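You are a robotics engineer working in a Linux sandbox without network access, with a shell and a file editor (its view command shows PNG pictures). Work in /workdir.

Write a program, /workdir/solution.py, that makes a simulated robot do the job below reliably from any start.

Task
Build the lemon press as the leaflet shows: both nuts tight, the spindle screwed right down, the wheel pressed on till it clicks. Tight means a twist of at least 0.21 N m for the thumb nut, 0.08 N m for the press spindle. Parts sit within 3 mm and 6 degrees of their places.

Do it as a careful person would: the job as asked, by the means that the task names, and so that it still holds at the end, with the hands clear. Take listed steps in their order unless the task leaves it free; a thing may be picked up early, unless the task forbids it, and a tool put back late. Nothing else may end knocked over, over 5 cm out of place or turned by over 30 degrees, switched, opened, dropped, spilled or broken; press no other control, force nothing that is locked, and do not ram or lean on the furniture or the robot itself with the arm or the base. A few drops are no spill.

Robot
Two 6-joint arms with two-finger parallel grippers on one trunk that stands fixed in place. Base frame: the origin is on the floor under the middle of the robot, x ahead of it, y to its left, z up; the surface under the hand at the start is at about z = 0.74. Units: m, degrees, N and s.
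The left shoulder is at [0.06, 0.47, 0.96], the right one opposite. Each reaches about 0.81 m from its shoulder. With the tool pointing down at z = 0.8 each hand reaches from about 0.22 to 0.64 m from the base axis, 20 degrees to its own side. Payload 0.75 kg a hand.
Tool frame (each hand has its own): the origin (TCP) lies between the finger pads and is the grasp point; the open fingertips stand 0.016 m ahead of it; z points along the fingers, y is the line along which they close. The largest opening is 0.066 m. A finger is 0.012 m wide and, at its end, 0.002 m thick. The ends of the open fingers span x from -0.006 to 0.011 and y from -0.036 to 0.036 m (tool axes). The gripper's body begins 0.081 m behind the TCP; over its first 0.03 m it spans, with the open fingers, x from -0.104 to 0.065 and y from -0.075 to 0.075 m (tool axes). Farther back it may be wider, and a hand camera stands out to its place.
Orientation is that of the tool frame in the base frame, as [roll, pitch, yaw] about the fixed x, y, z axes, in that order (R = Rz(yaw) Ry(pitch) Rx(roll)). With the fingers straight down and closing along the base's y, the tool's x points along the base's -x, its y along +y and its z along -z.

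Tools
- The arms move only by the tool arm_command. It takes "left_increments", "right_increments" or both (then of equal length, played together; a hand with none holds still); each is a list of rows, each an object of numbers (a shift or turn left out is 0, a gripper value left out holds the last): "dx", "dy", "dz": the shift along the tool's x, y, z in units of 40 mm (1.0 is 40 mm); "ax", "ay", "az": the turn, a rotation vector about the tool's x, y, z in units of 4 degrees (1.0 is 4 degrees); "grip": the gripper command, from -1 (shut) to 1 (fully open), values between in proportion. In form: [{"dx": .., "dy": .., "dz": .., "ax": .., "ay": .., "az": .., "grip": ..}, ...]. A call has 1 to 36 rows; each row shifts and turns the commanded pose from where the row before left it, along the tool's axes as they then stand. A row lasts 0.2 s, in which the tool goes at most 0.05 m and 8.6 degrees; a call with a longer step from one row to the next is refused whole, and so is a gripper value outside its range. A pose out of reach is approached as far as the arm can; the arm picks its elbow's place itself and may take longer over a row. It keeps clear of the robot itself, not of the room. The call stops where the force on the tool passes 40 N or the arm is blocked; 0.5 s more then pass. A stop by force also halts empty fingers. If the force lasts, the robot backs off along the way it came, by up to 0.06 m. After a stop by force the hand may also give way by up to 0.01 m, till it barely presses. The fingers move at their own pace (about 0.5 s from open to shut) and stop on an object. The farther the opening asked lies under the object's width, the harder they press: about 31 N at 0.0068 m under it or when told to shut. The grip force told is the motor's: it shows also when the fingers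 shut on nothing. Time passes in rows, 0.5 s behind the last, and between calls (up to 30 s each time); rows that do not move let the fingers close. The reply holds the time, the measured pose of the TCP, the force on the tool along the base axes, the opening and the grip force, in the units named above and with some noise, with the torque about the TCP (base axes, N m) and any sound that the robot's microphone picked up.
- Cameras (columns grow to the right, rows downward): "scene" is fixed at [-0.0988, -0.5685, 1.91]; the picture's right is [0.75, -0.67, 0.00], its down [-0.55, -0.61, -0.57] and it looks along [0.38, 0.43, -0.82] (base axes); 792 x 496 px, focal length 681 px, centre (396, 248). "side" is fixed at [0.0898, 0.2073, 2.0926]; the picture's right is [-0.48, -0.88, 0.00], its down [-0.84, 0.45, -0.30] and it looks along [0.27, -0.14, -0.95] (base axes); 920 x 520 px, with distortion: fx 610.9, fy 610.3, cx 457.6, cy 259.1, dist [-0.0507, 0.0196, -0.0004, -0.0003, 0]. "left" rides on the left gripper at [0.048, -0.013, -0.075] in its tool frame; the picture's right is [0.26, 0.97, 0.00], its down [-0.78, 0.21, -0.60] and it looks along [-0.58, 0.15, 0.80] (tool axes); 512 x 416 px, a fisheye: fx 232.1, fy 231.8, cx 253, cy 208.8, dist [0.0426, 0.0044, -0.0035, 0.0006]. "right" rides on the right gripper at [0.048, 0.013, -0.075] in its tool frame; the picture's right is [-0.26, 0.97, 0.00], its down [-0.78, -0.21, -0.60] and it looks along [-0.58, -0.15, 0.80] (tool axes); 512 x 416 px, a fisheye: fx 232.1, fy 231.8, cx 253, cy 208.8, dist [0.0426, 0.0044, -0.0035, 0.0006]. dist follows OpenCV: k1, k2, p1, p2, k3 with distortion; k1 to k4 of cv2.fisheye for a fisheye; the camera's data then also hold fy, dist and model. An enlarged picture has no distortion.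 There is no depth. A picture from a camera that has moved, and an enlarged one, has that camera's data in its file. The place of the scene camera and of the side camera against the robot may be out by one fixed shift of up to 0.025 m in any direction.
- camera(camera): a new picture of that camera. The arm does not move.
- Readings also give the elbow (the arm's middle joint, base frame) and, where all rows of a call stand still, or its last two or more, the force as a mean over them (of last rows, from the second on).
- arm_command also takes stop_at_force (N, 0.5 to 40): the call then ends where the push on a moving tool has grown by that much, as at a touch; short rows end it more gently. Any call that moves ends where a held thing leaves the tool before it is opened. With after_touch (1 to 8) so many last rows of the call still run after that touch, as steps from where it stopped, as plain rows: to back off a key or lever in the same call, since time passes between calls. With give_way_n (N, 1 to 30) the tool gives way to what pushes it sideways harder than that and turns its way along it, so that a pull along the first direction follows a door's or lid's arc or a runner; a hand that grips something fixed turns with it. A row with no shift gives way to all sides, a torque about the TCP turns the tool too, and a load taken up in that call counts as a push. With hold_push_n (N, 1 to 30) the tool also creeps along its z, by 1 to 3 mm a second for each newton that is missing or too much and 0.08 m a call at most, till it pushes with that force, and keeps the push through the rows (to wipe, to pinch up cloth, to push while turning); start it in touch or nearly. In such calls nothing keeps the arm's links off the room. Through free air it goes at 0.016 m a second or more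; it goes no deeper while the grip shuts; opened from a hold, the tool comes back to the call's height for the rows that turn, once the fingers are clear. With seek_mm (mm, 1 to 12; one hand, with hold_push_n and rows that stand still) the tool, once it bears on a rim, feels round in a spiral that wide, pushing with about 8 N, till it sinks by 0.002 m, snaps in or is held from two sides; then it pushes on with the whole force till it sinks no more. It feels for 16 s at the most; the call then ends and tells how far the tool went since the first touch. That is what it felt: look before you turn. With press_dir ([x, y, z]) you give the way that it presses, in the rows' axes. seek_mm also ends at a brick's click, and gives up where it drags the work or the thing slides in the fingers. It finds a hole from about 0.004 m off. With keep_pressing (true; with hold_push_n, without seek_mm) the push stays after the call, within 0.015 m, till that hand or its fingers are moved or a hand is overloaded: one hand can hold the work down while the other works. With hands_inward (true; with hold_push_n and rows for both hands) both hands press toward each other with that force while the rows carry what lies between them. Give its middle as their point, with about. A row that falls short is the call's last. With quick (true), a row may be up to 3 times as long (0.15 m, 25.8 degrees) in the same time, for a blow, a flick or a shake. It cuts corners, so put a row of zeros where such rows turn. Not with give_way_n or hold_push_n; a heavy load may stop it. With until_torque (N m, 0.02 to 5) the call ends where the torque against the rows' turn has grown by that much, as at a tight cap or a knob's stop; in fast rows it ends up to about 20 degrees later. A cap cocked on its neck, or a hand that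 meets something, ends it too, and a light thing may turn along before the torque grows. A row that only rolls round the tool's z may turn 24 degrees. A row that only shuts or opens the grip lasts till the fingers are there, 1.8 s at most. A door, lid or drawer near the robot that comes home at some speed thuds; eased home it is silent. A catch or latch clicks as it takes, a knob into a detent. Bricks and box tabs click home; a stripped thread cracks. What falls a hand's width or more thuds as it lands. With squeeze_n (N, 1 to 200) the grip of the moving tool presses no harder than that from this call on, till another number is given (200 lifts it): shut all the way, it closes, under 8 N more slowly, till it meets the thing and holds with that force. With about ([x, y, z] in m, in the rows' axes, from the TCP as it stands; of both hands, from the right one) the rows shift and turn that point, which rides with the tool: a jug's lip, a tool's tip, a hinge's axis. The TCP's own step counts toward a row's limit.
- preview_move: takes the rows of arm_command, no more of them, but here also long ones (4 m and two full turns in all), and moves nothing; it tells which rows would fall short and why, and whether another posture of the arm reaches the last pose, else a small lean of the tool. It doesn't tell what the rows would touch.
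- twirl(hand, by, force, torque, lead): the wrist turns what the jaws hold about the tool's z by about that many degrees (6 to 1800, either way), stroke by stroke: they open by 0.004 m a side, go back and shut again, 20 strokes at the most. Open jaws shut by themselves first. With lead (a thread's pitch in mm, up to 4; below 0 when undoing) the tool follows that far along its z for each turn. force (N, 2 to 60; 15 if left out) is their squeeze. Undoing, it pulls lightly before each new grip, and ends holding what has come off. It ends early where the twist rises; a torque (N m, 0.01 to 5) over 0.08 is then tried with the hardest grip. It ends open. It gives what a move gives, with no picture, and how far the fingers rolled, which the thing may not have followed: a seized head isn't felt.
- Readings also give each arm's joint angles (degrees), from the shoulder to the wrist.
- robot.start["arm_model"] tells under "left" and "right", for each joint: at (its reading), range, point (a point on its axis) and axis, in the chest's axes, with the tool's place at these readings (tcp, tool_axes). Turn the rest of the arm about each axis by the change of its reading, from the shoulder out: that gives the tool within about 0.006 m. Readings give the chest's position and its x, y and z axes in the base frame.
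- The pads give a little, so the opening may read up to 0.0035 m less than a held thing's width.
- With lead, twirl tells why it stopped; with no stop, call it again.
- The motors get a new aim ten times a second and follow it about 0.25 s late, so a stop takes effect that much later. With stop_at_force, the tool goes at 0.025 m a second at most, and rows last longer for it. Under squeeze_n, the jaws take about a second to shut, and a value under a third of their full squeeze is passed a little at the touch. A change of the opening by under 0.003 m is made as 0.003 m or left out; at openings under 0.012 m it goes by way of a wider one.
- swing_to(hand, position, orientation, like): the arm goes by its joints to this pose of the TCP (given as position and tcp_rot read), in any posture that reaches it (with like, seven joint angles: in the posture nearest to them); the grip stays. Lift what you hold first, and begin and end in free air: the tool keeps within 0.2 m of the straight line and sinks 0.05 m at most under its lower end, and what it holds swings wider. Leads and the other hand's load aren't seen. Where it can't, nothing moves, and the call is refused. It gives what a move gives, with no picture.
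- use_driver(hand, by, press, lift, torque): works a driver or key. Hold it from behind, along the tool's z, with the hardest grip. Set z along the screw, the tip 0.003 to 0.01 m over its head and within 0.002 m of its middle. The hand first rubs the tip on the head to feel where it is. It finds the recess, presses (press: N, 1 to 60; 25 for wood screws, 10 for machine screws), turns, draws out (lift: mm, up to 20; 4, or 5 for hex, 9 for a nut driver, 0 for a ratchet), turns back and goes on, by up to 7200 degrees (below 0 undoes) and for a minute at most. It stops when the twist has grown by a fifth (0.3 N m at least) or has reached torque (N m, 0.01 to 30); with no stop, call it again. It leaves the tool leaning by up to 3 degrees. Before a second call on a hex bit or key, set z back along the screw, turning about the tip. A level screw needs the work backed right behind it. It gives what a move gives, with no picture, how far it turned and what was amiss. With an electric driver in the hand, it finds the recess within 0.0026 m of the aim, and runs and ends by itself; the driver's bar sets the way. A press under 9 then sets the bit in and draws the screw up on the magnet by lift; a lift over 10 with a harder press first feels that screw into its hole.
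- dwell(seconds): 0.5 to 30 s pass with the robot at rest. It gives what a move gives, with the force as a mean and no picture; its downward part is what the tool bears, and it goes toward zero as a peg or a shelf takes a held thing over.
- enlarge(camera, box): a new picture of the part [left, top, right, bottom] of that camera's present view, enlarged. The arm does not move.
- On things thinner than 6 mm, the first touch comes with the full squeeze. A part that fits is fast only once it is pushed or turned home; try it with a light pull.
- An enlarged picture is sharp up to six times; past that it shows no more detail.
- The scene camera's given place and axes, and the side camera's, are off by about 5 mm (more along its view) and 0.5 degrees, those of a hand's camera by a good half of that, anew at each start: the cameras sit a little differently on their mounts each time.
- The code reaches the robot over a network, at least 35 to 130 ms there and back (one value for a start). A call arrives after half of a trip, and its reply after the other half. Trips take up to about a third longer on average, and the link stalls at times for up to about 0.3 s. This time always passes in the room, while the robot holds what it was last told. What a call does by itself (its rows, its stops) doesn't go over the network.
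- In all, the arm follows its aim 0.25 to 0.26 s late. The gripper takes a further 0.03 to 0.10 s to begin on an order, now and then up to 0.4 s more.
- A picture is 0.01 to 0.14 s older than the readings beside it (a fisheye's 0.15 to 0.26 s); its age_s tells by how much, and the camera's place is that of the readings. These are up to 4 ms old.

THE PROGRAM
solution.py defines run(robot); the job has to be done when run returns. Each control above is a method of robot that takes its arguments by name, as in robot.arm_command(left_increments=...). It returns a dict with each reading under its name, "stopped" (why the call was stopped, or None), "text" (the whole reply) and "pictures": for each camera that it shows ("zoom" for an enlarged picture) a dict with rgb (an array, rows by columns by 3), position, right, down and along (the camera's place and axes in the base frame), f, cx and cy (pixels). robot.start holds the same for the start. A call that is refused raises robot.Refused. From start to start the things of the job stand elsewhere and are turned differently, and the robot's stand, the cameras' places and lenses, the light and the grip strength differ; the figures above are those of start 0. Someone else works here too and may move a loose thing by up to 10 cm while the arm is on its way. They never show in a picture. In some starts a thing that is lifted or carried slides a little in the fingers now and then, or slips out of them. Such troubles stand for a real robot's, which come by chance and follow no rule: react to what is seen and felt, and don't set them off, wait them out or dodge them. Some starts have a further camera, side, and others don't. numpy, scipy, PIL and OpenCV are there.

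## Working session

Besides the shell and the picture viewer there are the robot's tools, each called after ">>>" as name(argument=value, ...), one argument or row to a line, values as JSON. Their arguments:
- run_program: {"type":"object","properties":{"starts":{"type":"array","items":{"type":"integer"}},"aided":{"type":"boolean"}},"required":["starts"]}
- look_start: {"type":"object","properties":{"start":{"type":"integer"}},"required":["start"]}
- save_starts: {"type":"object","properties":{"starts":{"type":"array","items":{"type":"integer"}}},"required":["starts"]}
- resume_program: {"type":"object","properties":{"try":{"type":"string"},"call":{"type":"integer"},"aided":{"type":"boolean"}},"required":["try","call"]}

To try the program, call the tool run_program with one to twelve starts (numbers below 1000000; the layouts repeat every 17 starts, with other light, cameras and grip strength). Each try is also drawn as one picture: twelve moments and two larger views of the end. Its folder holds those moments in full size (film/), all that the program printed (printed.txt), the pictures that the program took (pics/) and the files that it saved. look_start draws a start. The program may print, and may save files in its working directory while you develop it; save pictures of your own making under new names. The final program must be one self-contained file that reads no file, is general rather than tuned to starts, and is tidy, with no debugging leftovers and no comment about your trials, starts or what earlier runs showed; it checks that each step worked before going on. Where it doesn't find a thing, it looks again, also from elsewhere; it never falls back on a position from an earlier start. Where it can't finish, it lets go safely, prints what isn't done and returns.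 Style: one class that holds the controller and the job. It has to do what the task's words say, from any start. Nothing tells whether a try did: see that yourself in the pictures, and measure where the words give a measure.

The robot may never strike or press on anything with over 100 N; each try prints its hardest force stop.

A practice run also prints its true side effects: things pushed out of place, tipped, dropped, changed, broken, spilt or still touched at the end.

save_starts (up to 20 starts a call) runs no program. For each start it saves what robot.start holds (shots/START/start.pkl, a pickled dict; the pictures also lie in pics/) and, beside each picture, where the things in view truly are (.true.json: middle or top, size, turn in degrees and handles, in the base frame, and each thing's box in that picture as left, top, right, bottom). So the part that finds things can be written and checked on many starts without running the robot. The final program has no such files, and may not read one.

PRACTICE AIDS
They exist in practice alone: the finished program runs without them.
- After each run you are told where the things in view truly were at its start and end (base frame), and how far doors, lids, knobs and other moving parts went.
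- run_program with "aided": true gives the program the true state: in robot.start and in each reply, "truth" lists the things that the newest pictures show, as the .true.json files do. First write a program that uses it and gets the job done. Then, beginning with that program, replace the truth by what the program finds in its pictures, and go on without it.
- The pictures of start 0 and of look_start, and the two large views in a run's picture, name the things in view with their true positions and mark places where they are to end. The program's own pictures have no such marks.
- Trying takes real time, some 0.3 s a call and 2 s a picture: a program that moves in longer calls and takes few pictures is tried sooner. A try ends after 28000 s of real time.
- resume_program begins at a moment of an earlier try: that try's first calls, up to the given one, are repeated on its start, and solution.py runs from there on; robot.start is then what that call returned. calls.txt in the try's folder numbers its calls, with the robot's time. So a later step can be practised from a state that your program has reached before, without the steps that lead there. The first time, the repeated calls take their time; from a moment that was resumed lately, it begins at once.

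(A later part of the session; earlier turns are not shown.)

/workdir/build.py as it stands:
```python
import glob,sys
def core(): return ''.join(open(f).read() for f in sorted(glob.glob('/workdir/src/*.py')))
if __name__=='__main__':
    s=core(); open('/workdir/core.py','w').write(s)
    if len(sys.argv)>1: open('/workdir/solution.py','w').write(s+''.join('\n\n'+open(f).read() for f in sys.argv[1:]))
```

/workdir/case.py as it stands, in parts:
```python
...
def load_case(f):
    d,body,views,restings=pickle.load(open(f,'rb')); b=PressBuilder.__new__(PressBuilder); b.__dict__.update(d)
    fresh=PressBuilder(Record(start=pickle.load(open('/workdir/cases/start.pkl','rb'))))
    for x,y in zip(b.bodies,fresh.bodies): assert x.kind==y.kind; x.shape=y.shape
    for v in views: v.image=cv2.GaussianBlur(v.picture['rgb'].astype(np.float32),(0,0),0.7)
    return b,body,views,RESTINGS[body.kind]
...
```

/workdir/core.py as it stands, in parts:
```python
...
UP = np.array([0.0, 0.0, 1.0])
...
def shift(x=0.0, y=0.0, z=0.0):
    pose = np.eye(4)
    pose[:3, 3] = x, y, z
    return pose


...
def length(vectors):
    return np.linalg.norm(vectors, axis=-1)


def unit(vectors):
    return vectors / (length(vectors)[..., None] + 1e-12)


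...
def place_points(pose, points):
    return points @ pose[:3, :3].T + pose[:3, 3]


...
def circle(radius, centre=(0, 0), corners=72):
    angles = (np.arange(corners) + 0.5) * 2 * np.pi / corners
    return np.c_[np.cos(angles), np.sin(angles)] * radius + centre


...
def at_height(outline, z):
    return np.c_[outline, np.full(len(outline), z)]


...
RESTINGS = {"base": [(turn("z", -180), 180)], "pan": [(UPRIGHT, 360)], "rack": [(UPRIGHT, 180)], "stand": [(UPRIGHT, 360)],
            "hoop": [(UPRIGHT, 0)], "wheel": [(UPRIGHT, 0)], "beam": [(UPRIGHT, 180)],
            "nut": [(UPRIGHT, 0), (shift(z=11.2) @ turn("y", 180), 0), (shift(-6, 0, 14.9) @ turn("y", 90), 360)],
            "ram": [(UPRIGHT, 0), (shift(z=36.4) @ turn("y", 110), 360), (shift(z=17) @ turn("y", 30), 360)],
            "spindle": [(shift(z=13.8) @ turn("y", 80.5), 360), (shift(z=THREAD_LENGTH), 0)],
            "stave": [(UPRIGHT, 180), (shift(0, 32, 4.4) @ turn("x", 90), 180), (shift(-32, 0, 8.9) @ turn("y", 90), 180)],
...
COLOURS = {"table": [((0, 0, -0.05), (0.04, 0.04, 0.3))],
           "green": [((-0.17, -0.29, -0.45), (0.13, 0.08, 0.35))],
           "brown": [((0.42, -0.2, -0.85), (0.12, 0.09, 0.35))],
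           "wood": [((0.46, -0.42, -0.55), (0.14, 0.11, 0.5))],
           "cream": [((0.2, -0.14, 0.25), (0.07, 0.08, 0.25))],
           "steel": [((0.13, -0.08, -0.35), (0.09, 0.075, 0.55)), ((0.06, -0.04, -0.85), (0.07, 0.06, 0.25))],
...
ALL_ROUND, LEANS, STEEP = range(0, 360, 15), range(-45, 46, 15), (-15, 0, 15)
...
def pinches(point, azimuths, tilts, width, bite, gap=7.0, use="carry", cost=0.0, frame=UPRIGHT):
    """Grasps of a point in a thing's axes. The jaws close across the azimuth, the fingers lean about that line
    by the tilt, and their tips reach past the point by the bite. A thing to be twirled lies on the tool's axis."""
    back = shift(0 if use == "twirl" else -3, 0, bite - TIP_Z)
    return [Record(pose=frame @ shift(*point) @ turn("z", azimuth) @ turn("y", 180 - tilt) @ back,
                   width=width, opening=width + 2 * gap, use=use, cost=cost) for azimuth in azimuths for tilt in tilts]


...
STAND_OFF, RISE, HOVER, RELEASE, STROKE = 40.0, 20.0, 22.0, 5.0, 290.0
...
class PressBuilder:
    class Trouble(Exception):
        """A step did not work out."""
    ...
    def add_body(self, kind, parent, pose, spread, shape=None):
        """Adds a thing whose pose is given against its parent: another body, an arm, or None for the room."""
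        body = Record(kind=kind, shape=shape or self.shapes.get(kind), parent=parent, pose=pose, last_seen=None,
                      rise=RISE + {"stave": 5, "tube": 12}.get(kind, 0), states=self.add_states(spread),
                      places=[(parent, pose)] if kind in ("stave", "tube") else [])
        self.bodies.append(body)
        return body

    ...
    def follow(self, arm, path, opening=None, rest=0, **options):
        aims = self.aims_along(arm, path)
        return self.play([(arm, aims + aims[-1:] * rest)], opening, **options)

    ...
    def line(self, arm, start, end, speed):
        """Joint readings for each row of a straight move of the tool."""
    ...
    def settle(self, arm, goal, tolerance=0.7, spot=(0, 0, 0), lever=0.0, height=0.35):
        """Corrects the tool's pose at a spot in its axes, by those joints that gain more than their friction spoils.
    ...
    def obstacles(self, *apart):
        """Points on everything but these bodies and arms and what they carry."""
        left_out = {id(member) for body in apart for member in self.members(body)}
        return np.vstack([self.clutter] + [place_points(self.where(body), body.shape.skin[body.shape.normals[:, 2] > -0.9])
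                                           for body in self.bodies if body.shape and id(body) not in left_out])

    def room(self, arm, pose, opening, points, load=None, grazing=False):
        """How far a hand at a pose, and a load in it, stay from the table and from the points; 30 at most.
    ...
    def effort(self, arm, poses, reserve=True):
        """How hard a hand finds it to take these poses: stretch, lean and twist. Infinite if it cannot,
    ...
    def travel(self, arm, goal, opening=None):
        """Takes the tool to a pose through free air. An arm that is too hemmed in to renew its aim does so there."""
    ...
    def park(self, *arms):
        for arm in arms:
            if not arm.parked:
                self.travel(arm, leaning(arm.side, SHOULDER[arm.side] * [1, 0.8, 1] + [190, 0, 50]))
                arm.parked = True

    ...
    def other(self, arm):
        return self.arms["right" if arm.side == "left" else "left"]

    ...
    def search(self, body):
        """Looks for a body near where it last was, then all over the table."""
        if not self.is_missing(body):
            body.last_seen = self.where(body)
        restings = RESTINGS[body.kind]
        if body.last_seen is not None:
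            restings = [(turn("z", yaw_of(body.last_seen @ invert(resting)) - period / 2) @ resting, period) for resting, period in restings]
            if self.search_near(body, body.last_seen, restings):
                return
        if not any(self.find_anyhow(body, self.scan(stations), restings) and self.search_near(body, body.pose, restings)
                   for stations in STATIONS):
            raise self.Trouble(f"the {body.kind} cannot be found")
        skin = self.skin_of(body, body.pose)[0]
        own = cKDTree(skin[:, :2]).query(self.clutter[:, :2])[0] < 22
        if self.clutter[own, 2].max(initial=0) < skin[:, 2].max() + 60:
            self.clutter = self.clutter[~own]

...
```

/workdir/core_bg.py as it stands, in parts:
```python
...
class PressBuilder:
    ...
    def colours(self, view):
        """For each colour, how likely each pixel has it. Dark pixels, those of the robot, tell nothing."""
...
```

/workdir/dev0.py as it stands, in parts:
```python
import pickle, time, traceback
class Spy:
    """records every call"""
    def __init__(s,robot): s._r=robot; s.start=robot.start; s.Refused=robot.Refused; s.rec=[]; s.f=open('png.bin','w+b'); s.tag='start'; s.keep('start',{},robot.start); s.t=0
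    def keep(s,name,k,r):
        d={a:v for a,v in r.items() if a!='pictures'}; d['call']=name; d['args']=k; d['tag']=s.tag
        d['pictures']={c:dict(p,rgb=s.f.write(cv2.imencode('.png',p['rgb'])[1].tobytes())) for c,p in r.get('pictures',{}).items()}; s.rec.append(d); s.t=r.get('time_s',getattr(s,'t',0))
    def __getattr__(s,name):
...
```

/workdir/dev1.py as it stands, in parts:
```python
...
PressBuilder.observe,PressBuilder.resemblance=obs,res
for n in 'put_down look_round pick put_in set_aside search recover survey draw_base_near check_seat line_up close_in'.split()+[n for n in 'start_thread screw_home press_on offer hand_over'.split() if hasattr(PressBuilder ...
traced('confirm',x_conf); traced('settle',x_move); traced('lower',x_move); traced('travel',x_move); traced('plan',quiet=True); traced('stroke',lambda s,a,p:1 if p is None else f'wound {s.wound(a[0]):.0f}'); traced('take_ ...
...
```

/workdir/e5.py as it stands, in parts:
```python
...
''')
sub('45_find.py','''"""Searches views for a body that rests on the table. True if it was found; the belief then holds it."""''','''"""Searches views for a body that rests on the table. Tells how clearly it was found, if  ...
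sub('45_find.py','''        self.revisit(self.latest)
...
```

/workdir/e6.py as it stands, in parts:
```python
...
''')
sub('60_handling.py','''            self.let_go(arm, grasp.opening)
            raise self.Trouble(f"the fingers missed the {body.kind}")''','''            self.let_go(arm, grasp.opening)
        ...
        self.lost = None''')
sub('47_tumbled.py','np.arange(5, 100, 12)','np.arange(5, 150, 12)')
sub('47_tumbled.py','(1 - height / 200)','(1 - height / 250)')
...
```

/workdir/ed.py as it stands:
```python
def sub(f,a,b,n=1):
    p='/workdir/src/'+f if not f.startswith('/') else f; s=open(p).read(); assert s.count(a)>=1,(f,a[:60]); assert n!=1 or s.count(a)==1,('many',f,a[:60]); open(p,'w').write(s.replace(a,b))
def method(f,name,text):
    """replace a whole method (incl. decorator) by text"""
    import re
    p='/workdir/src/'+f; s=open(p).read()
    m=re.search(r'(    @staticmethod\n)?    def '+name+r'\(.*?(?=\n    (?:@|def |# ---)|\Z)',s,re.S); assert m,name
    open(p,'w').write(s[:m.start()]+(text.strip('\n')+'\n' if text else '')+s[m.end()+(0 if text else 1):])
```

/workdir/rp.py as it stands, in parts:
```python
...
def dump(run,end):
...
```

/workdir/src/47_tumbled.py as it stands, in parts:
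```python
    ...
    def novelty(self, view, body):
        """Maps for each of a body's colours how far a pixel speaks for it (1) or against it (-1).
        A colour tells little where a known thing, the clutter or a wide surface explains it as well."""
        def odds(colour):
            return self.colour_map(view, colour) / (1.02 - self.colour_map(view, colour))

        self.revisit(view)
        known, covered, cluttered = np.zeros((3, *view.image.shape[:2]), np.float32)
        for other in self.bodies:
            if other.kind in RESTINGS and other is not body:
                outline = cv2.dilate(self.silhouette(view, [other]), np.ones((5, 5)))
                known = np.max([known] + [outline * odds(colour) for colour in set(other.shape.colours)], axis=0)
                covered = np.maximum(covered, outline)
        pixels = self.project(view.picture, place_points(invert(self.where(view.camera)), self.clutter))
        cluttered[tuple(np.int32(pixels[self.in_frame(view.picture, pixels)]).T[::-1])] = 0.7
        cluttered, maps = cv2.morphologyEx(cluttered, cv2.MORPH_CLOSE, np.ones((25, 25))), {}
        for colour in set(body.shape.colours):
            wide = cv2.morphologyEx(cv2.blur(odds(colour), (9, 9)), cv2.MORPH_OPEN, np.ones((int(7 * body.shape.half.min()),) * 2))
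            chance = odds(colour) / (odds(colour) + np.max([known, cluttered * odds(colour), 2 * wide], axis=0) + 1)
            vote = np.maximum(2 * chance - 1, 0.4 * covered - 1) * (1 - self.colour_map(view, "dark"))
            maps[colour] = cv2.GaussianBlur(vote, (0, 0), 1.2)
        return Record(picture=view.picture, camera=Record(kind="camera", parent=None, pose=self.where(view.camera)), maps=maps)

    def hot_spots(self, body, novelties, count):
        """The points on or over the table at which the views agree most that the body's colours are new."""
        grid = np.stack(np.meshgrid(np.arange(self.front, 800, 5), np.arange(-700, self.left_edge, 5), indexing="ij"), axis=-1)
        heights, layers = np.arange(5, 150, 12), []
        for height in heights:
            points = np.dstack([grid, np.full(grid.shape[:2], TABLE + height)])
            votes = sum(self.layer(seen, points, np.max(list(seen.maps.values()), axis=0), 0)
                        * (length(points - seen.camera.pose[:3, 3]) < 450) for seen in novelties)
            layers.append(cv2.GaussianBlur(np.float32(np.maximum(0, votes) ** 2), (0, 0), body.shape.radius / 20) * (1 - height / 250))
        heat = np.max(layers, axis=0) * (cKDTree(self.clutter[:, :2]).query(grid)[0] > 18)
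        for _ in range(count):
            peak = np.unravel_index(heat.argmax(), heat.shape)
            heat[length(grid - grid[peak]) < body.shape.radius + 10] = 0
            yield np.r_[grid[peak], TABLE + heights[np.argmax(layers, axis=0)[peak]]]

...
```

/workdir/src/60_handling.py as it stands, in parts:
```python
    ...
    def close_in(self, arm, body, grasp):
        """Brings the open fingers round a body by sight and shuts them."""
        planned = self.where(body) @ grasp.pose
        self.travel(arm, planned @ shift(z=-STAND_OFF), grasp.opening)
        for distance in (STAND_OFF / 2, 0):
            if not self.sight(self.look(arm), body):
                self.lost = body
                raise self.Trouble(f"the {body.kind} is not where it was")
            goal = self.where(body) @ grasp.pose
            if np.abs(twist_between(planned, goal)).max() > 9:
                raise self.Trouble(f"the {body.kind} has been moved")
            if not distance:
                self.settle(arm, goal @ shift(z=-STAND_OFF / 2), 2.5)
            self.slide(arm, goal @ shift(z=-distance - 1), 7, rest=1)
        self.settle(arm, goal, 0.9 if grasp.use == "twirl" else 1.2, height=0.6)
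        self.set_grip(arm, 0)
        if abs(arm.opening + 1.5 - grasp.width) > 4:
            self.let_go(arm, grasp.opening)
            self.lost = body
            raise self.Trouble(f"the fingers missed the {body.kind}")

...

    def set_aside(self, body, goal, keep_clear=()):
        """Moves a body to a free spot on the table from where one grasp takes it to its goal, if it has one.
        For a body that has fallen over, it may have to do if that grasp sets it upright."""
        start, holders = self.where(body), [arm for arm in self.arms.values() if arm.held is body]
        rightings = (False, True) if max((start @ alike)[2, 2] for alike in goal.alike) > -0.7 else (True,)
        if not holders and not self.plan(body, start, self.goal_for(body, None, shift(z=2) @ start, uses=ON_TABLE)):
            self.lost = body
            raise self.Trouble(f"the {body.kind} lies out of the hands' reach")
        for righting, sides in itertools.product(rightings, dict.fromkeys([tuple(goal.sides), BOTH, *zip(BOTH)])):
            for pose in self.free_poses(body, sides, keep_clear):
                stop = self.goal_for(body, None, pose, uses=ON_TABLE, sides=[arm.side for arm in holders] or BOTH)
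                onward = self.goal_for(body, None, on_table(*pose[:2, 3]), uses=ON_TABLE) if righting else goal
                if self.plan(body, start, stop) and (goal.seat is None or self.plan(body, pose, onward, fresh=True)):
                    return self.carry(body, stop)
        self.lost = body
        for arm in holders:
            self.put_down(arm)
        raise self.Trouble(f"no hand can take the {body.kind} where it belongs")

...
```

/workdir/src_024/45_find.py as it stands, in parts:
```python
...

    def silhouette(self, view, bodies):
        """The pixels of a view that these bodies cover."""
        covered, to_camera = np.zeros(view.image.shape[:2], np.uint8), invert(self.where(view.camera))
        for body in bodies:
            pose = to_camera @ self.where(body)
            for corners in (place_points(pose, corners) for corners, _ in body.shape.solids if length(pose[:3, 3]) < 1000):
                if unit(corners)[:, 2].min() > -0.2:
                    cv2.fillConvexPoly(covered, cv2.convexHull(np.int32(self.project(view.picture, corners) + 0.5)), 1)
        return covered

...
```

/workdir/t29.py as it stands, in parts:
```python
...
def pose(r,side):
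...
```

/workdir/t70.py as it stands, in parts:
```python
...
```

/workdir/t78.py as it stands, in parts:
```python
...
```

```bash
cd /workdir && cat v/f0.txt; python3 - <<'EOF'
from ed import *
sub('45_find.py','''    def silhouette(self, view, bodies):
        """The pixels of a view that these bodies cover."""''','''    def silhouette(self, view, bodies, colours=COLOURS):
        """The pixels of a view that these bodies cover with their parts of these colours."""''')
sub('45_find.py','''            for corners in (place_points(pose, corners) for corners, _ in body.shape.solids if length(pose[:3, 3]) < 1000):
                if unit(corners)[:, 2].min() > -0.2:''','''            for corners in (place_points(pose, corners) for corners, colour in body.shape.solids if colour in colours):
                if length(pose[:3, 3]) < 1000 and unit(corners)[:, 2].min() > -0.2:''')
sub('47_tumbled.py','''        for other in self.bodies:
            if other.kind in RESTINGS and other is not body:
                outline = cv2.dilate(self.silhouette(view, [other]), np.ones((5, 5)))
                known = np.max([known] + [outline * odds(colour) for colour in set(other.shape.colours)], axis=0)
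                covered = np.maximum(covered, outline)
''','''        others = [other for other in self.bodies if other.kind in RESTINGS and other is not body]
        for colour in COLOURS:
            outline = cv2.dilate(self.silhouette(view, others, [colour]), np.ones((7, 7)))
            known, covered = np.maximum(known, outline * odds(colour)), np.maximum(covered, outline)
''')
sub('47_tumbled.py','''        """The points on or over the table at which the views agree most that the body's colours are new."""''',
'''        """The points on or over the table at which the views agree most that the body's colours are new,
        rather low ones and those near where it last was."""''')
sub('47_tumbled.py','''        for _ in range(count):
            peak''','''        if body.last_seen is not None:
            heat /= 1 + (length(grid - body.last_seen[:2, 3]) / 250) ** 2
        for _ in range(count):
            peak''')
EOF
python3 - <<'EOF'
s=open('/workdir/case.py').read()
if 'last_seen' not in s:
    s=s.replace("    for v in views: v.image","    for x in b.bodies: x.__dict__.setdefault('last_seen',None)\n    for v in views: v.image")
    open('/workdir/case.py','w').write(s)
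EOF
export OMP_NUM_THREADS=1; python3 build.py; python3 t78.py cases/024_start90_spindle_847.pkl cases/024_start92_tube_590.pkl cases/024_start94_beam_532.pkl cases/024_start96_hoop_519.pkl
```

```text
021 67_tube_480 3 12s flat 0.00  => NONE []
021 67_tube_511 14 35s flat 0.62 [ 390 -290  749] [-0.88  0.48  0.  ] => [ 391 -288  749] [-0.88  0.48  0.  ] [0.73]
021 67_tube_537 12 35s flat 0.32 [ 391 -289  749] [-0.88  0.48  0.  ] => [ 391 -290  749] [-0.88  0.48  0.  ] [0.43]
022 68_spindle_880 3 7s flat 0.81 [ 507 -290  752] [-0.17  0.97  0.17] => [ 507 -290  752] [-0.17  0.97  0.17] [0.33]
022 69_spindle_1063 12 31s flat 0.19 [347 194 776] [0. 0. 1.] => [347 194 776] [0. 0. 1.] []
022 70_stave_228 3 12s flat 0.00  => [317 350 762] [-0.23  0.97  0.09] [0.66]
022 70_stave_258 14 44s flat 0.00  => [317 348 762] [-0.23  0.97  0.02] [1.15]
022 70_stave_284 12 35s flat 0.00  => NONE []
022 71_tube_460 3 7s flat 0.83 [ 571 -240  749] [0.87 0.5  0.  ] => [ 571 -239  749] [0.87 0.5  0.  ] [0.49]
022 72_tube_554 3 8s flat 0.61 [555  36 749] [1. 0. 0.] => [555  36 749] [1. 0. 0.] []
022 73_stave_414 3 9s flat 0.76 [307 323 744] [0.82 0.57 0.  ] => [307 323 744] [0.82 0.57 0.  ] [0.38]
022 74_tube_573 3 14s flat 0.34 [ 409 -148  749] [ 1.   -0.01  0.  ] => [ 407 -145  749] [-1.    0.01  0.  ] [0.51]
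022 75_stave_404 3 14s flat 0.00  => NONE []
022 75_stave_434 14 43s flat 0.00  => NONE []
022 75_stave_460 12 28s flat 0.00  => NONE []
022 76_stave_232 3 9s flat 0.00  => [425 382 751] [0.94 0.17 0.28] [0.53]
022 76_stave_262 14 31s flat 0.00  => [424 381 755] [0.94 0.18 0.28] [1.88]
022 76_stave_288 12 36s flat 0.00  => [425 381 753] [-0.94 -0.17 -0.31] [0.77]
022 78_stave_429 3 10s flat 0.00  => [272 388 744] [-0.92  0.4   0.  ] [0.24]
022 78_stave_459 14 24s flat 0.64 [272 388 744] [ 0.91 -0.41  0.  ] => [271 389 744] [ 0.92 -0.4   0.  ] [0.78]
023 79_tube_700 3 7s flat 0.00  => [ 526 -164  760] [ 0.91 -0.22  0.36] [1.01]
023 79_tube_731 14 26s flat 0.21 [640 314 749] [-0.  1.  0.] => [ 526 -166  762] [ 0.92 -0.21  0.34] [1.09]
023 80_spindle_877 3 8s flat 0.00  => [297 -59 767] [-0.16 -0.95 -0.26] [0.21]
023 80_spindle_907 14 23s flat 0.00  => NONE []
023 80_spindle_933 12 17s flat 0.00  => NONE []
023 83_ram_430 3 26s flat 0.00  => [427 120 780] [0.14 0.26 0.95] [0.97]
023 83_ram_460 14 48s flat 0.00  => [422 120 781] [0.14 0.26 0.95] [1.56]
023 83_ram_486 12 43s flat 0.00  => [425 120 783] [0.14 0.27 0.95] [1.12]
023 84_spindle_809 3 6s flat 0.00  => NONE []
023 84_spindle_840 14 26s flat 0.00  => NONE []
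023 84_spindle_866 12 20s flat 0.00  => NONE []
023 85_tube_514 3 8s flat 0.00  => [ 587 -270  746] [ 0.44  0.9  -0.02] [0.71]
023 85_tube_545 14 26s flat 0.58 [ 585 -270  749] [0.42 0.91 0.  ] => [ 587 -271  748] [-0.44 -0.9   0.02] [1.06]
023 85_tube_571 12 20s flat 0.00  => [ 588 -270  747] [ 0.42  0.91 -0.  ] [1.31]
023 86_hoop_430 3 7s flat 0.00  => [415 108 762] [0.19 0.27 0.94] [0.68]
023 86_hoop_460 14 19s flat 0.00  => [415 108 764] [0.21 0.29 0.94] [1.52]
023 86_hoop_486 12 22s flat 0.00  => [415 108 764] [0.21 0.29 0.93] [1.32]
023 87_hoop_452 3 8s flat 0.39 [414 234 748] [0. 0. 1.] => [413 232 757] [ 0.18 -0.1   0.98] [1.1]
023 87_hoop_460 3 11s flat 0.29 [414 234 748] [0. 0. 1.] => [413 233 756] [ 0.17 -0.12  0.98] [1.26]
023 87_hoop_468 3 9s flat 0.56 [414 233 748] [0. 0. 1.] => [413 233 756] [ 0.16 -0.12  0.98] [1.24]
023 87_hoop_476 3 9s flat 0.51 [414 233 748] [0. 0. 1.] => [413 234 756] [ 0.16 -0.12  0.98] [1.24]
023 88_tube_519 3 15s flat 0.00  => [ 565 -290  749] [0.87 0.48 0.02] [0.31]
024 90_spindle_847 3 8s flat 0.00  => NONE []
024 92_stave_188 3 9s flat 0.00  => [438 221 783] [-0.03 -0.03  1.  ] [0.11]
024 92_stave_218 14 31s flat 0.00  => [436 218 790] [-0.  0.  1.] [1.74]
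024 92_tube_590 3 6s flat 0.00  => NONE []
024 93_tube_599 3 9s flat 0.00  => NONE []
024 94_beam_532 3 5s flat 0.00  => NONE []
024 96_hoop_519 3 5s flat 0.00  => NONE []
024 96_stave_230 3 8s flat 0.00  => [405 175 760] [-0.81 -0.53  0.24] [0.98]
024 98_tube_509 3 7s flat 0.00  => [ 534 -160  749] [0.1  0.99 0.03] [1.22]
cases/024_start90_spindle_847.pkl
 spot [246.  25. 745.] [(0.27, [251, 16, 754], [0.6, 0.8, 0.3], 66), (0.03, [244, 11, 772], [-0.4, -0.3, 0.9], 59)]
 spot [336. -20. 757.] [(0.77, [326, -18, 761], [0.6, -0.7, 0.2], 141), (0.52, [335, -30, 776], [-0.2, -0.1, 1.0], 149)]
 spot [341.  35. 865.] [(0.23, [328, -4, 874], [0.1, 1.0, 0.2], 143), (0.21, [333, 13, 859], [-0.0, 0.3, 1.0], 148)]
 spot [396. 150. 889.] [(0.76, [430, 194, 886], [0.9, 0.2, 0.3], 165), (0.78, [424, 192, 890], [0.2, -0.3, 0.9], 171)]
cases/024_start92_tube_590.pkl
 spot [371. -75. 745.] [(1.54, [382, -75, 759], [1.0, 0.0, 0.3], 196), (2.35, [386, -73, 752], [-1.0, -0.1, -0.1], 201)]
 spot [431. -65. 745.] [(1.54, [382, -75, 760], [1.0, 0.0, 0.3], 197), (2.35, [386, -73, 753], [-1.0, -0.1, -0.1], 200)]
 spot [286.  25. 757.] [(0.07, [295, 17, 784], [0.1, -0.5, 0.9], 110), (0.08, [306, 71, 754], [0.3, 0.9, 0.1], 120)]
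 spot [ 621. -115.  757.] [(0.69, [614, -94, 767], [-0.5, 0.7, 0.5], 30), (0.85, [635, -93, 749], [0.0, 1.0, 0.0], 9)]
cases/024_start94_beam_532.pkl
 spot [378. -85. 805.] [(-0.07, [388, -45, 793], [-0.2, -0.2, 1.0], 202)]
 spot [403.  45. 805.] [(-0.04, [389, -42, 792], [-0.2, -0.1, 1.0], 204)]
 spot [238. 315. 865.] [(-0.02, [286, 407, 770], [0.2, 0.1, 1.0], 100)]
 spot [343. 375. 841.] [(-0.0, [315, 382, 750], [0.0, 0.0, 1.0], 130)]
cases/024_start96_hoop_519.pkl
 spot [406.  70. 781.] [(0.93, [417, 107, 771], [0.5, 0.2, 0.9], 227)]
 spot [381. 140. 745.] [(0.89, [415, 102, 777], [0.5, -0.0, 0.9], 228)]
 spot [301. 110. 745.] [(0.55, [340, 115, 757], [-0.2, 0.1, 1.0], 155)]
 spot [626. 155. 757.] [(0.34, [674, 149, 752], [0.0, -0.1, 1.0], 3)]
```

```bash
cd /workdir && export OMP_NUM_THREADS=1; awk '$3==3{print "cases/"$1"_start"$2".pkl"}' v/f0.txt > v/list3.txt; awk '$3>3{print "cases/"$1"_start"$2".pkl"}' v/f0.txt > v/list14.txt; (python3 t70.py $(head -14 v/list3.txt) > v/f1a.txt 2>&1 & python3 t70.py $(tail -n +15 v/list3.txt) > v/f1b.txt 2>&1; wait); cat v/f1a.txt v/f1b.txt | sed 's/flat 0.00 //'
```

```text
021 67_tube_480 3 7s  => NONE []
022 68_spindle_880 3 8s flat 0.81 [ 507 -290  752] [-0.17  0.97  0.17] => [ 507 -290  752] [-0.17  0.97  0.17] [0.33]
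022 70_stave_228 3 7s  => [317 350 759] [-0.24  0.96  0.12] [0.93]
022 71_tube_460 3 6s flat 0.83 [ 571 -240  749] [0.87 0.5  0.  ] => [ 571 -239  749] [0.87 0.5  0.  ] [0.49]
022 72_tube_554 3 6s flat 0.61 [555  36 749] [1. 0. 0.] => [555  36 749] [1. 0. 0.] []
022 73_stave_414 3 5s flat 0.76 [307 323 744] [0.82 0.57 0.  ] => [307 323 744] [0.82 0.57 0.  ] [0.38]
022 74_tube_573 3 5s flat 0.34 [ 409 -148  749] [ 1.   -0.01  0.  ] => [ 407 -145  749] [-1.    0.01  0.  ] [0.5]
022 75_stave_404 3 4s  => NONE []
022 76_stave_232 3 6s  => [426 382 751] [0.94 0.17 0.29] [0.51]
022 78_stave_429 3 5s  => [272 388 744] [-0.92  0.4   0.  ] [0.24]
023 79_tube_700 3 5s  => [ 526 -165  760] [ 0.9  -0.22  0.37] [1.02]
023 80_spindle_877 3 7s  => [296 -58 773] [-0.1  -0.87 -0.48] [0.58]
023 83_ram_430 3 18s  => [427 121 780] [0.14 0.26 0.95] [0.94]
023 84_spindle_809 3 10s  => NONE []
023 85_tube_514 3 11s  => [ 589 -271  744] [0.41 0.91 0.02] [0.71]
023 86_hoop_430 3 8s  => [415 108 762] [0.19 0.27 0.94] [0.69]
023 87_hoop_452 3 9s flat 0.39 [414 234 748] [0. 0. 1.] => [413 233 756] [ 0.17 -0.1   0.98] [1.13]
023 87_hoop_460 3 8s flat 0.29 [414 234 748] [0. 0. 1.] => [413 233 757] [ 0.17 -0.12  0.98] [1.24]
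023 87_hoop_468 3 5s flat 0.56 [414 233 748] [0. 0. 1.] => [413 233 756] [ 0.16 -0.12  0.98] [1.23]
023 87_hoop_476 3 7s flat 0.51 [414 233 748] [0. 0. 1.] => [413 233 757] [ 0.16 -0.12  0.98] [1.22]
023 88_tube_519 3 6s  => [ 565 -290  749] [0.88 0.48 0.01] [0.27]
024 90_spindle_847 3 5s  => NONE []
024 92_stave_188 3 6s  => [438 221 782] [-0.03 -0.03  1.  ] [0.12]
024 92_tube_590 3 7s  => [386 -74 755] [-1.   -0.07 -0.05] [0.4]
024 93_tube_599 3 10s  => NONE []
024 94_beam_532 3 5s  => NONE []
024 96_hoop_519 3 11s  => NONE []
024 96_stave_230 3 12s  => [404 175 764] [ 0.78  0.51 -0.35] [1.]
024 98_tube_509 3 7s  => [ 535 -160  749] [0.09 1.   0.03] [1.24]
```

```bash
cd /workdir && export OMP_NUM_THREADS=1; python3 - <<'EOF'
from ed import *
sub('60_handling.py','''    def set_aside(self, body, goal, keep_clear=()):''','''    def nudge(self, body):
        """Presses the shut fingertips lightly on top of a body that no grasp fits, and draws it toward free room."""
        skin, points = place_points(body.pose, body.shape.skin), self.obstacles(body, *self.arms.values())
        others, top = cKDTree(points), skin[skin[:, 2] > skin[:, 2].max() - 2].mean(axis=0)
        step = max(at_height(circle(30, corners=16), 0), key=lambda step: others.query(skin + step)[0].clip(0, 30).mean())
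        strokes = [(arm, [shift(*at) @ touch.pose for at in (RISE * UP, -3 * UP, step - 3 * UP, step + RISE * UP)])
                   for arm in self.arms.values() for touch in pinches(top - step / 15, ALL_ROUND, LEANS, 0, 0)]
        for arm, poses in sorted(strokes, key=lambda pair: self.effort(*pair) + abs(pair[1][0][:3, 1] @ unit(step))):
            if self.effort(arm, poses) < np.inf and min(self.room(arm, pose, 0, points) for pose in poses) > 1:
                self.park(self.other(arm))
                self.travel(arm, poses[0], 0)
                self.settle(arm, poses[0], 1.2, height=1)
                path = [joints for pair in zip(poses, poses[1:]) for joints in self.line(arm, *pair, 3)]
                return self.follow(arm, path)

    def set_aside(self, body, goal, keep_clear=()):''')
sub('60_handling.py','''            self.lost = body
            raise self.Trouble(f"the {body.kind} lies out of the hands' reach")''','''            self.lost = body
            if body.parent is None and body.last_seen is not None:
                self.nudge(body)
            raise self.Trouble(f"the {body.kind} lies out of the hands' reach")''')
EOF
python3 build.py; grep -n "find_anyhow tube\|DROP\|=====\|TROUBLE" runs/024_start98/log.txt | cut -c1-150 | tail -24 | head -8;  grep -n "find_anyhow tube\|DROP\|=====\|TROUBLE" runs/024_start97/log.txt | cut -c1-150 | tail -24 | head -12
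```

```text
1:===== survey 0 t 0 real 0 cpu 1
3:DROPS {'rng': Generator(PCG64) at 0x7F49A54EB680, 'hoop': [0], 'stave': [3], 'tube': [1], 'wheel': [0]}
31:===== fit_pan 32 t 47.9 real 252 cpu 49
155:===== fit_staves 156 t 259.5 real 445 cpu 66
266:DROP stave
268:TROUBLE travel the arm was stopped: injected drop
483:===== fit_hoop 397 t 562.9 real 734 cpu 91
495:DROP hoop
1:===== survey 0 t 0 real 0 cpu 1
3:DROPS {'rng': Generator(PCG64) at 0x7F54964FB680, 'tube': [1], 'stave': [1], 'nut': [2], 'ram': [0]}
31:===== fit_pan 32 t 48.4 real 260 cpu 50
136:===== fit_staves 132 t 220.7 real 415 cpu 64
201:DROP stave
203:TROUBLE travel the arm was stopped: injected drop
532:===== fit_hoop 442 t 648.2 real 820 cpu 114
563:===== fit_ram 463 t 677.3 real 856 cpu 120
575:DROP ram
577:TROUBLE travel the arm was stopped: injected drop
628:===== fit_tubes 506 t 743.1 real 920 cpu 131
669:  TROUBLE close_in the tube has been moved
```

```bash
cd /workdir && for s in 98 97; do awk '/===== fit_tubes/{f=1} f' runs/024_start$s/log.txt | grep "find_anyhow tube\|DROP\|=====\|TROUBLE" | cut -c1-150 | head -7; done; grep -n "RESUME" dev1.py | head -3
```

```text
===== fit_tubes 460 t 657.3 real 838 cpu 107
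DROP tube
TROUBLE travel the arm was stopped: injected drop
  [509] find_anyhow tube -> True [ 529.3 -205.5  747.6  140.2   86.7   55.7] cpu4.0
 TROUBLE set_aside the tube lies out of the hands' reach
 TROUBLE set_aside the tube lies out of the hands' reach
 TROUBLE set_aside the tube lies out of the hands' reach
===== fit_tubes 506 t 743.1 real 920 cpu 131
  TROUBLE close_in the tube has been moved
DROP tube
TROUBLE travel the arm was stopped: injected drop
  [560] find_anyhow tube -> True [ 550.  -160.9  749.   -95.3   90.     0. ] cpu1.6
 TROUBLE set_aside the tube lies out of the hands' reach
 TROUBLE set_aside the tube lies out of the hands' reach
57:    if RESUME:
58:        fresh=b.bodies; b.__dict__.update(pickle.load(open(RESUME,'rb'))); b.robot=spy; b.note(robot.start)
```

```bash
cd /workdir && export OMP_NUM_THREADS=1; python3 -c "
import rp; rp.dump('024_start98',509); rp.dump('024_start97',560)" && cat > cfg_r.py <<'EOF'
RESUME='/workdir/cases/state_024_start98_509.pkl'
STEPS=['fit_tubes','stand_down']
EOF
sed -i "s/for n in 'put_down look_round/for n in 'nudge put_down look_round/" dev1.py; python3 build.py dev0.py dev1.py cfg_r.py
```

```text
end [510] Stop()
end [561] Stop()
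```

>>> resume_program(
  try="024_start98",
  call=509,
)

```text
start 98: the program ran to its end; ended at 736 s after 1 calls; force stops 0; side effects: none; picture: runs/027_start98/film.png
truly, at the start (base frame, m): press base middle [0.454, 0.119, 0.808], turned -88.0 degrees; juice pan middle [0.368, -0.1, 0.75], turned -96.0 degrees; stave middle [0.305, 0.417, 0.777], turned -85.0 degrees; stave middle [0.308, 0.383, 0.777], turned -85.0 degrees; stave middle [0.311, 0.349, 0.777], turned -85.0 degrees; stave middle [0.315, 0.315, 0.777], turned -85.0 degrees; stave middle [0.318, 0.281, 0.777], turned -85.0 degrees; stave middle [0.357, 0.421, 0.777], turned -85.0 degrees; stave middle [0.36, 0.388, 0.777], turned -85.0 degrees; stave middle [0.363, 0.354, 0.777], turned -85.0 degrees; stave middle [0.366, 0.32, 0.777], turned -85.0 degrees; stave middle [0.37, 0.286, 0.777], turned -85.0 degrees; spacer tube middle [0.609, -0.101, 0.792], turned -89.0 degrees; spacer tube middle [0.61, -0.156, 0.792], turned -89.0 degrees; hoop middle [0.501, 0.319, 0.747], turned -100.0 degrees; press ram middle [0.534, 0.443, 0.774], turned -85.0 degrees
truly, at the end (base frame, m): press base middle [0.328, 0.016, 0.808], turned -93.0 degrees; juice pan middle [0.316, 0.017, 0.762], turned -93.0 degrees; stave middle [0.36, -0.01, 0.788], turned -129.0 degrees; stave middle [0.339, -0.022, 0.788], turned -165.0 degrees; stave middle [0.314, -0.021, 0.788], turned -21.0 degrees; stave middle [0.295, -0.006, 0.788], turned -57.0 degrees; stave middle [0.289, 0.018, 0.788], turned -93.0 degrees; stave middle [0.298, 0.041, 0.788], turned -129.0 degrees; stave middle [0.318, 0.054, 0.788], turned -166.0 degrees; stave middle [0.343, 0.053, 0.788], turned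 -21.0 degrees; stave middle [0.362, 0.038, 0.788], turned -57.0 degrees; stave middle [0.369, 0.014, 0.788], turned -93.0 degrees; spacer tube middle [0.332, 0.109, 0.798], turned -48.0 degrees; spacer tube middle [0.54, -0.155, 0.749], turned -6.0 degrees; hoop middle [0.329, 0.015, 0.815], turned -144.0 degrees; press ram middle [0.329, 0.015, 0.802], turned -148.0 degrees
EXC fit_tubes Trouble('the arm could not go where it was sent')
peak MB 140
real 16 robot 736.0
```

```bash
cd /workdir && ls && wc -l src/*.py && cat runs/027_start98/log.txt | head -50; cat cfg_r.py; cat dev1.py
```

```text
aims.py
allcases.py
an.py
build.py
case.py
cases
cfg.py
cfg_r.py
core.py
core_bg.py
dev0.py
dev1.py
dims.py
drops.py
e1.py
e2.py
e3.py
e4.py
e5.py
e6.py
ed.py
exp1.py
exp2.py
exp3.py
exp4.py
exp5.py
exp6.py
exp7.py
exp8.py
explib.py
ff.py
final.py
kin.py
lay
log.txt
m2.sh
m3.py
m4.py
mock.py
mont.py
off.py
off_bg.py
pics
plot.py
replay.py
rp.py
runs
scene.py
shots
show.py
solution.py
src
src_020
src_021
src_024
start0
t1.py
t10.py
t11.py
t12.py
t13.py
t14.py
t15.py
t16.py
t17.py
t18.py
t19.py
t2.py
t20.py
t21.py
t22.py
t23.py
t24.py
t25.py
t26.py
t27.py
t27bg.py
t28.py
t29.py
t3.py
t30.py
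t31.py
t32.py
t33.py
t34.py
t35.py
t36.py
t37.py
t38.py
t39.py
t4.py
t40.py
t41.py
t42.py
t43.py
t44.py
t45.py
t46.py
t47.py
t48.py
t49.py
t5.py
t50.py
t51.py
t52.py
t53.py
t54.py
t55.py
t6.py
t60.py
t61.py
t62.py
t63.py
t64.py
t65.py
t66.py
t7.py
t70.py
t71.py
t72.py
t73.py
t74.py
t75.py
t76.py
t77.py
t78.py
t8.py
t9.py
top.py
txt.py
v
   149 src/10_geometry.py
   306 src/20_shapes.py
    55 src/25_grasps.py
   161 src/30_belief.py
   189 src/40_vision.py
   206 src/45_find.py
   122 src/47_tumbled.py
   146 src/50_motion.py
   217 src/55_plan.py
   330 src/60_handling.py
    98 src/65_screw.py
   313 src/70_job.py
  2292 total
===== fit_tubes 0 t 0 real 0 cpu 2
[0 t0]> set_aside tube .
 [0 t0]> nudge tube
 TROUBLE set_aside the tube lies out of the hands' reach
[0 t0]> recover
 [0 t0]> search tube
  [0 t0]> look_round [ 533.8 -159.7  770. ]
   TROUBLE travel the arm could not go where it was sent
Traceback (most recent call last):
  File "solution.py", line 2379, in run
    elif isinstance(name,str): getattr(b,name)()
                               ~~~~~~~~~~~~~~~^^
  File "solution.py", line 2204, in fit_tubes
    self.persist(self.carry, tube, self.goal_for(tube, self.base, shift(x, 0, PLATE_TOP), entry=ROD_TOP - PLATE_TOP,
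    ~~~~~~~~~~~~^^^^^^^^^^^^^^^^^^^^^^^^^^^^^^^^^^^^^^^^^^^^^^^^^^^^^^^^^^^^^^^^^^^^^^^^^^^^^^^^^^^^^^^^^^^^^^^^^^^^
  File "solution.py", line 1853, in persist
    self.recover()
    ~~~~~~~~~~~~^^
  File "solution.py", line 2334, in g
    try: r=f(s,*a,**k)
           ~^^^^^^^^^^
  File "solution.py", line 1880, in recover
    self.search(self.lost)
    ~~~~~~~~~~~^^^^^^^^^^^
  File "solution.py", line 2334, in g
    try: r=f(s,*a,**k)
           ~^^^^^^^^^^
  File "solution.py", line 2069, in search
    if self.search_near(body, body.last_seen, restings):
       ~~~~~~~~~~~~~~~~^^^^^^^^^^^^^^^^^^^^^^^^^^^^^^^^
  File "solution.py", line 2044, in search_near
    views = self.look_round(spot)
  File "solution.py", line 2334, in g
    try: r=f(s,*a,**k)
           ~^^^^^^^^^^
  File "solution.py", line 2018, in look_round
    views.append(self.view_from(arm, pose))
                 ~~~~~~~~~~~~~~^^^^^^^^^^^
  File "solution.py", line 1984, in view_from
    self.travel(arm, pose, None if arm.held else WIDEST)
    ~~~~~~~~~~~^^^^^^^^^^^^^^^^^^^^^^^^^^^^^^^^^^^^^^^^^
  File "solution.py", line 2334, in g
    try: r=f(s,*a,**k)
           ~^^^^^^^^^^
  File "solution.py", line 1541, in travel
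    self.follow(arm, path, opening, rest=1)
    ~~~~~~~~~~~^^^^^^^^^^^^^^^^^^^^^^^^^^^^
  File "solution.py", line 1255, in follow
RESUME='/workdir/cases/state_024_start98_509.pkl'
STEPS=['fit_tubes','stand_down']
import functools,io
def P(T): return np.round(np.r_[T[:3,3],Rotation.from_matrix(T[:3,:3]).as_euler('ZYX',True)],1)
def brief(x):
    if isinstance(x,Record):
        if hasattr(x,'side'): return x.side[0].upper()
        if hasattr(x,'kind'): return x.kind
        if hasattr(x,'cost') and hasattr(x,'arm'): return f'<{x.arm.side} cost {x.cost:.2f} tilt {angle_between(x.pick[:3,2],-UP):.0f}/{angle_between(x.put[:3,2],-UP):.0f} {x.grasp.use}>'
        return '.'
    if isinstance(x,np.ndarray): return str(P(x)) if x.shape==(4,4) else str(x.round(1)) if x.size<7 else '#'
    if isinstance(x,(float,np.floating)): return f'{x:.2f}'
    if isinstance(x,(list,tuple)): return '('+','.join(map(brief,x))+')' if len(x)<5 else '#'
    return str(x)[:40]
DEPTH=[0]
def traced(name,extra=None,head=False,quiet=False):
    f=getattr(PressBuilder,name)
    def g(s,*a,**k):
        if head: log(' '*DEPTH[0]+f'[{len(s.robot.rec)-1} t{s.robot.t:.0f}]>',name,*map(brief,a))
        DEPTH[0]+=head; t0=time.process_time(); pre=extra(s,a,None) if extra else None
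        try: r=f(s,*a,**k)
        except PressBuilder.Trouble as e:
            if not getattr(e,'told',0): log(' '*DEPTH[0]+'TROUBLE',name,e); e.told=1
            raise
        finally: DEPTH[0]-=head
        dt=time.process_time()-t0
        if not head and not(quiet and r is None): log(' '*DEPTH[0]+f'[{len(s.robot.rec)-1}]',name,*[brief(x) for x in a if isinstance(x,Record) and hasattr(x,'kind')],'->',brief(r) if not isinstance(r,dict) else '',extra(s,a,pre) if extra else '',f'cpu{dt:.1f}' if dt>.6 else '')
        return r
    setattr(PressBuilder,name,g)
def x_conf(s,a,pre):
    if pre is None: s.obs=[]; return invert(s.where(a[0].camera))@s.where(a[1])@shift(*a[1].shape.middle)
    T=invert(s.where(a[0].camera))@s.where(a[1])@shift(*a[1].shape.middle); return f'{twist_between(pre,T).round(1)} {s.obs}'
def x_move(s,a,pre): return 1 if pre is None else f'miss {(s.where(a[0])-a[1])[:3,3].round(1)} calls {len(s.robot.rec)-s.n0}' if 1 else 0
def x_move(s,a,pre):
    if pre is None: return len(s.robot.rec)
    return f'miss {(s.where(a[0])-a[1])[:3,3].round(1)} n{len(s.robot.rec)-pre}'
_obs,_res=PressBuilder.observe,PressBuilder.resemblance
def obs(s,v,b): r=_obs(s,v,b); s.__dict__.setdefault('obs',[]).append(round(float(r),2)); return r
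def res(s,v,b): r=_res(s,v,b); s.__dict__.setdefault('obs',[]).append([round(float(x),2) for x in r]); return r
PressBuilder.observe,PressBuilder.resemblance=obs,res
for n in 'nudge put_down look_round pick put_in set_aside search recover survey draw_base_near check_seat line_up close_in'.split()+[n for n in 'start_thread screw_home press_on offer hand_over'.split() if hasattr(PressBuilder,n)]: traced(n,head=True)
traced('confirm',x_conf); traced('settle',x_move); traced('lower',x_move); traced('travel',x_move); traced('plan',quiet=True); traced('stroke',lambda s,a,p:1 if p is None else f'wound {s.wound(a[0]):.0f}'); traced('take_thread',lambda s,a,p:1 if p is None else f'z {a[1].pose[2,3]:.1f} tcp {(invert(s.where(a[1]))@s.where(a[0]))[:3,3].round(1)}'); [traced(n,lambda s,a,p: 1 if p is None else P(s.where(a[0]))) for n in ('find','find_anyhow')]
def x_push(s,a,p):
    if p is None: return 1
    r=s.robot.rec[-1]; arm=a[0]
    return f"F {r[arm.side+'_force']} T {r[arm.side+'_ft_torque']} lead {(arm.aim-arm.joints).round(2)} tcp {P(s.where(arm))} load {P(invert(s.where(s.base))@s.where(arm.held)) if arm.held else ''} "+' | '.join(l for l in r['text'].splitlines() if not l.startswith(('left','right','chest','time')))
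traced('push',x_push); traced('set_grip',lambda s,a,p: 1 if p is None else f'open {a[0].opening:.1f} f {a[0].grip_force}'); traced('plan_base',lambda s,a,p:1)
_look=PressBuilder.look
def look(s,arm):
    v=_look(s,arm); s.robot.rec[-1]['belief']=[(b.kind,s.where(b)) for b in s.bodies]; return v
PressBuilder.look=look
def state(b):
    r=b.robot; b.robot=None
    for a in b.arms.values():
        if getattr(a,'view',None): a.view.slopes={}; a.view.colours={}
    d=pickle.dumps({k:v for k,v in b.__dict__.items()}); b.robot=r; return d
def run(robot):
    spy=Spy(robot); b=PressBuilder(spy); t0=time.time(); steps=STEPS
    if RESUME:
        fresh=b.bodies; b.__dict__.update(pickle.load(open(RESUME,'rb'))); b.robot=spy; b.note(robot.start)
        for x,y in zip(b.bodies,fresh): x.shape=y.shape
    try:
        for name in steps:
            spy.tag=name if isinstance(name,str) else 'x'; log('=====',name,len(spy.rec)-1,'t',spy.t,'real',round(time.time()-t0),'cpu',round(time.process_time()))
            if name=='draw_base_near': b.persist(b.draw_base_near)
            elif isinstance(name,str): getattr(b,name)()
            else: name(b)
            open(f'after_{spy.tag}_{len(spy.rec)-1}.pkl','wb').write(state(b))
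        print('DONE')
    except Exception as e: log(traceback.format_exc()); print('EXC',spy.tag,repr(e))
    spy.save(); print('real',round(time.time()-t0),'robot',spy.t)
```

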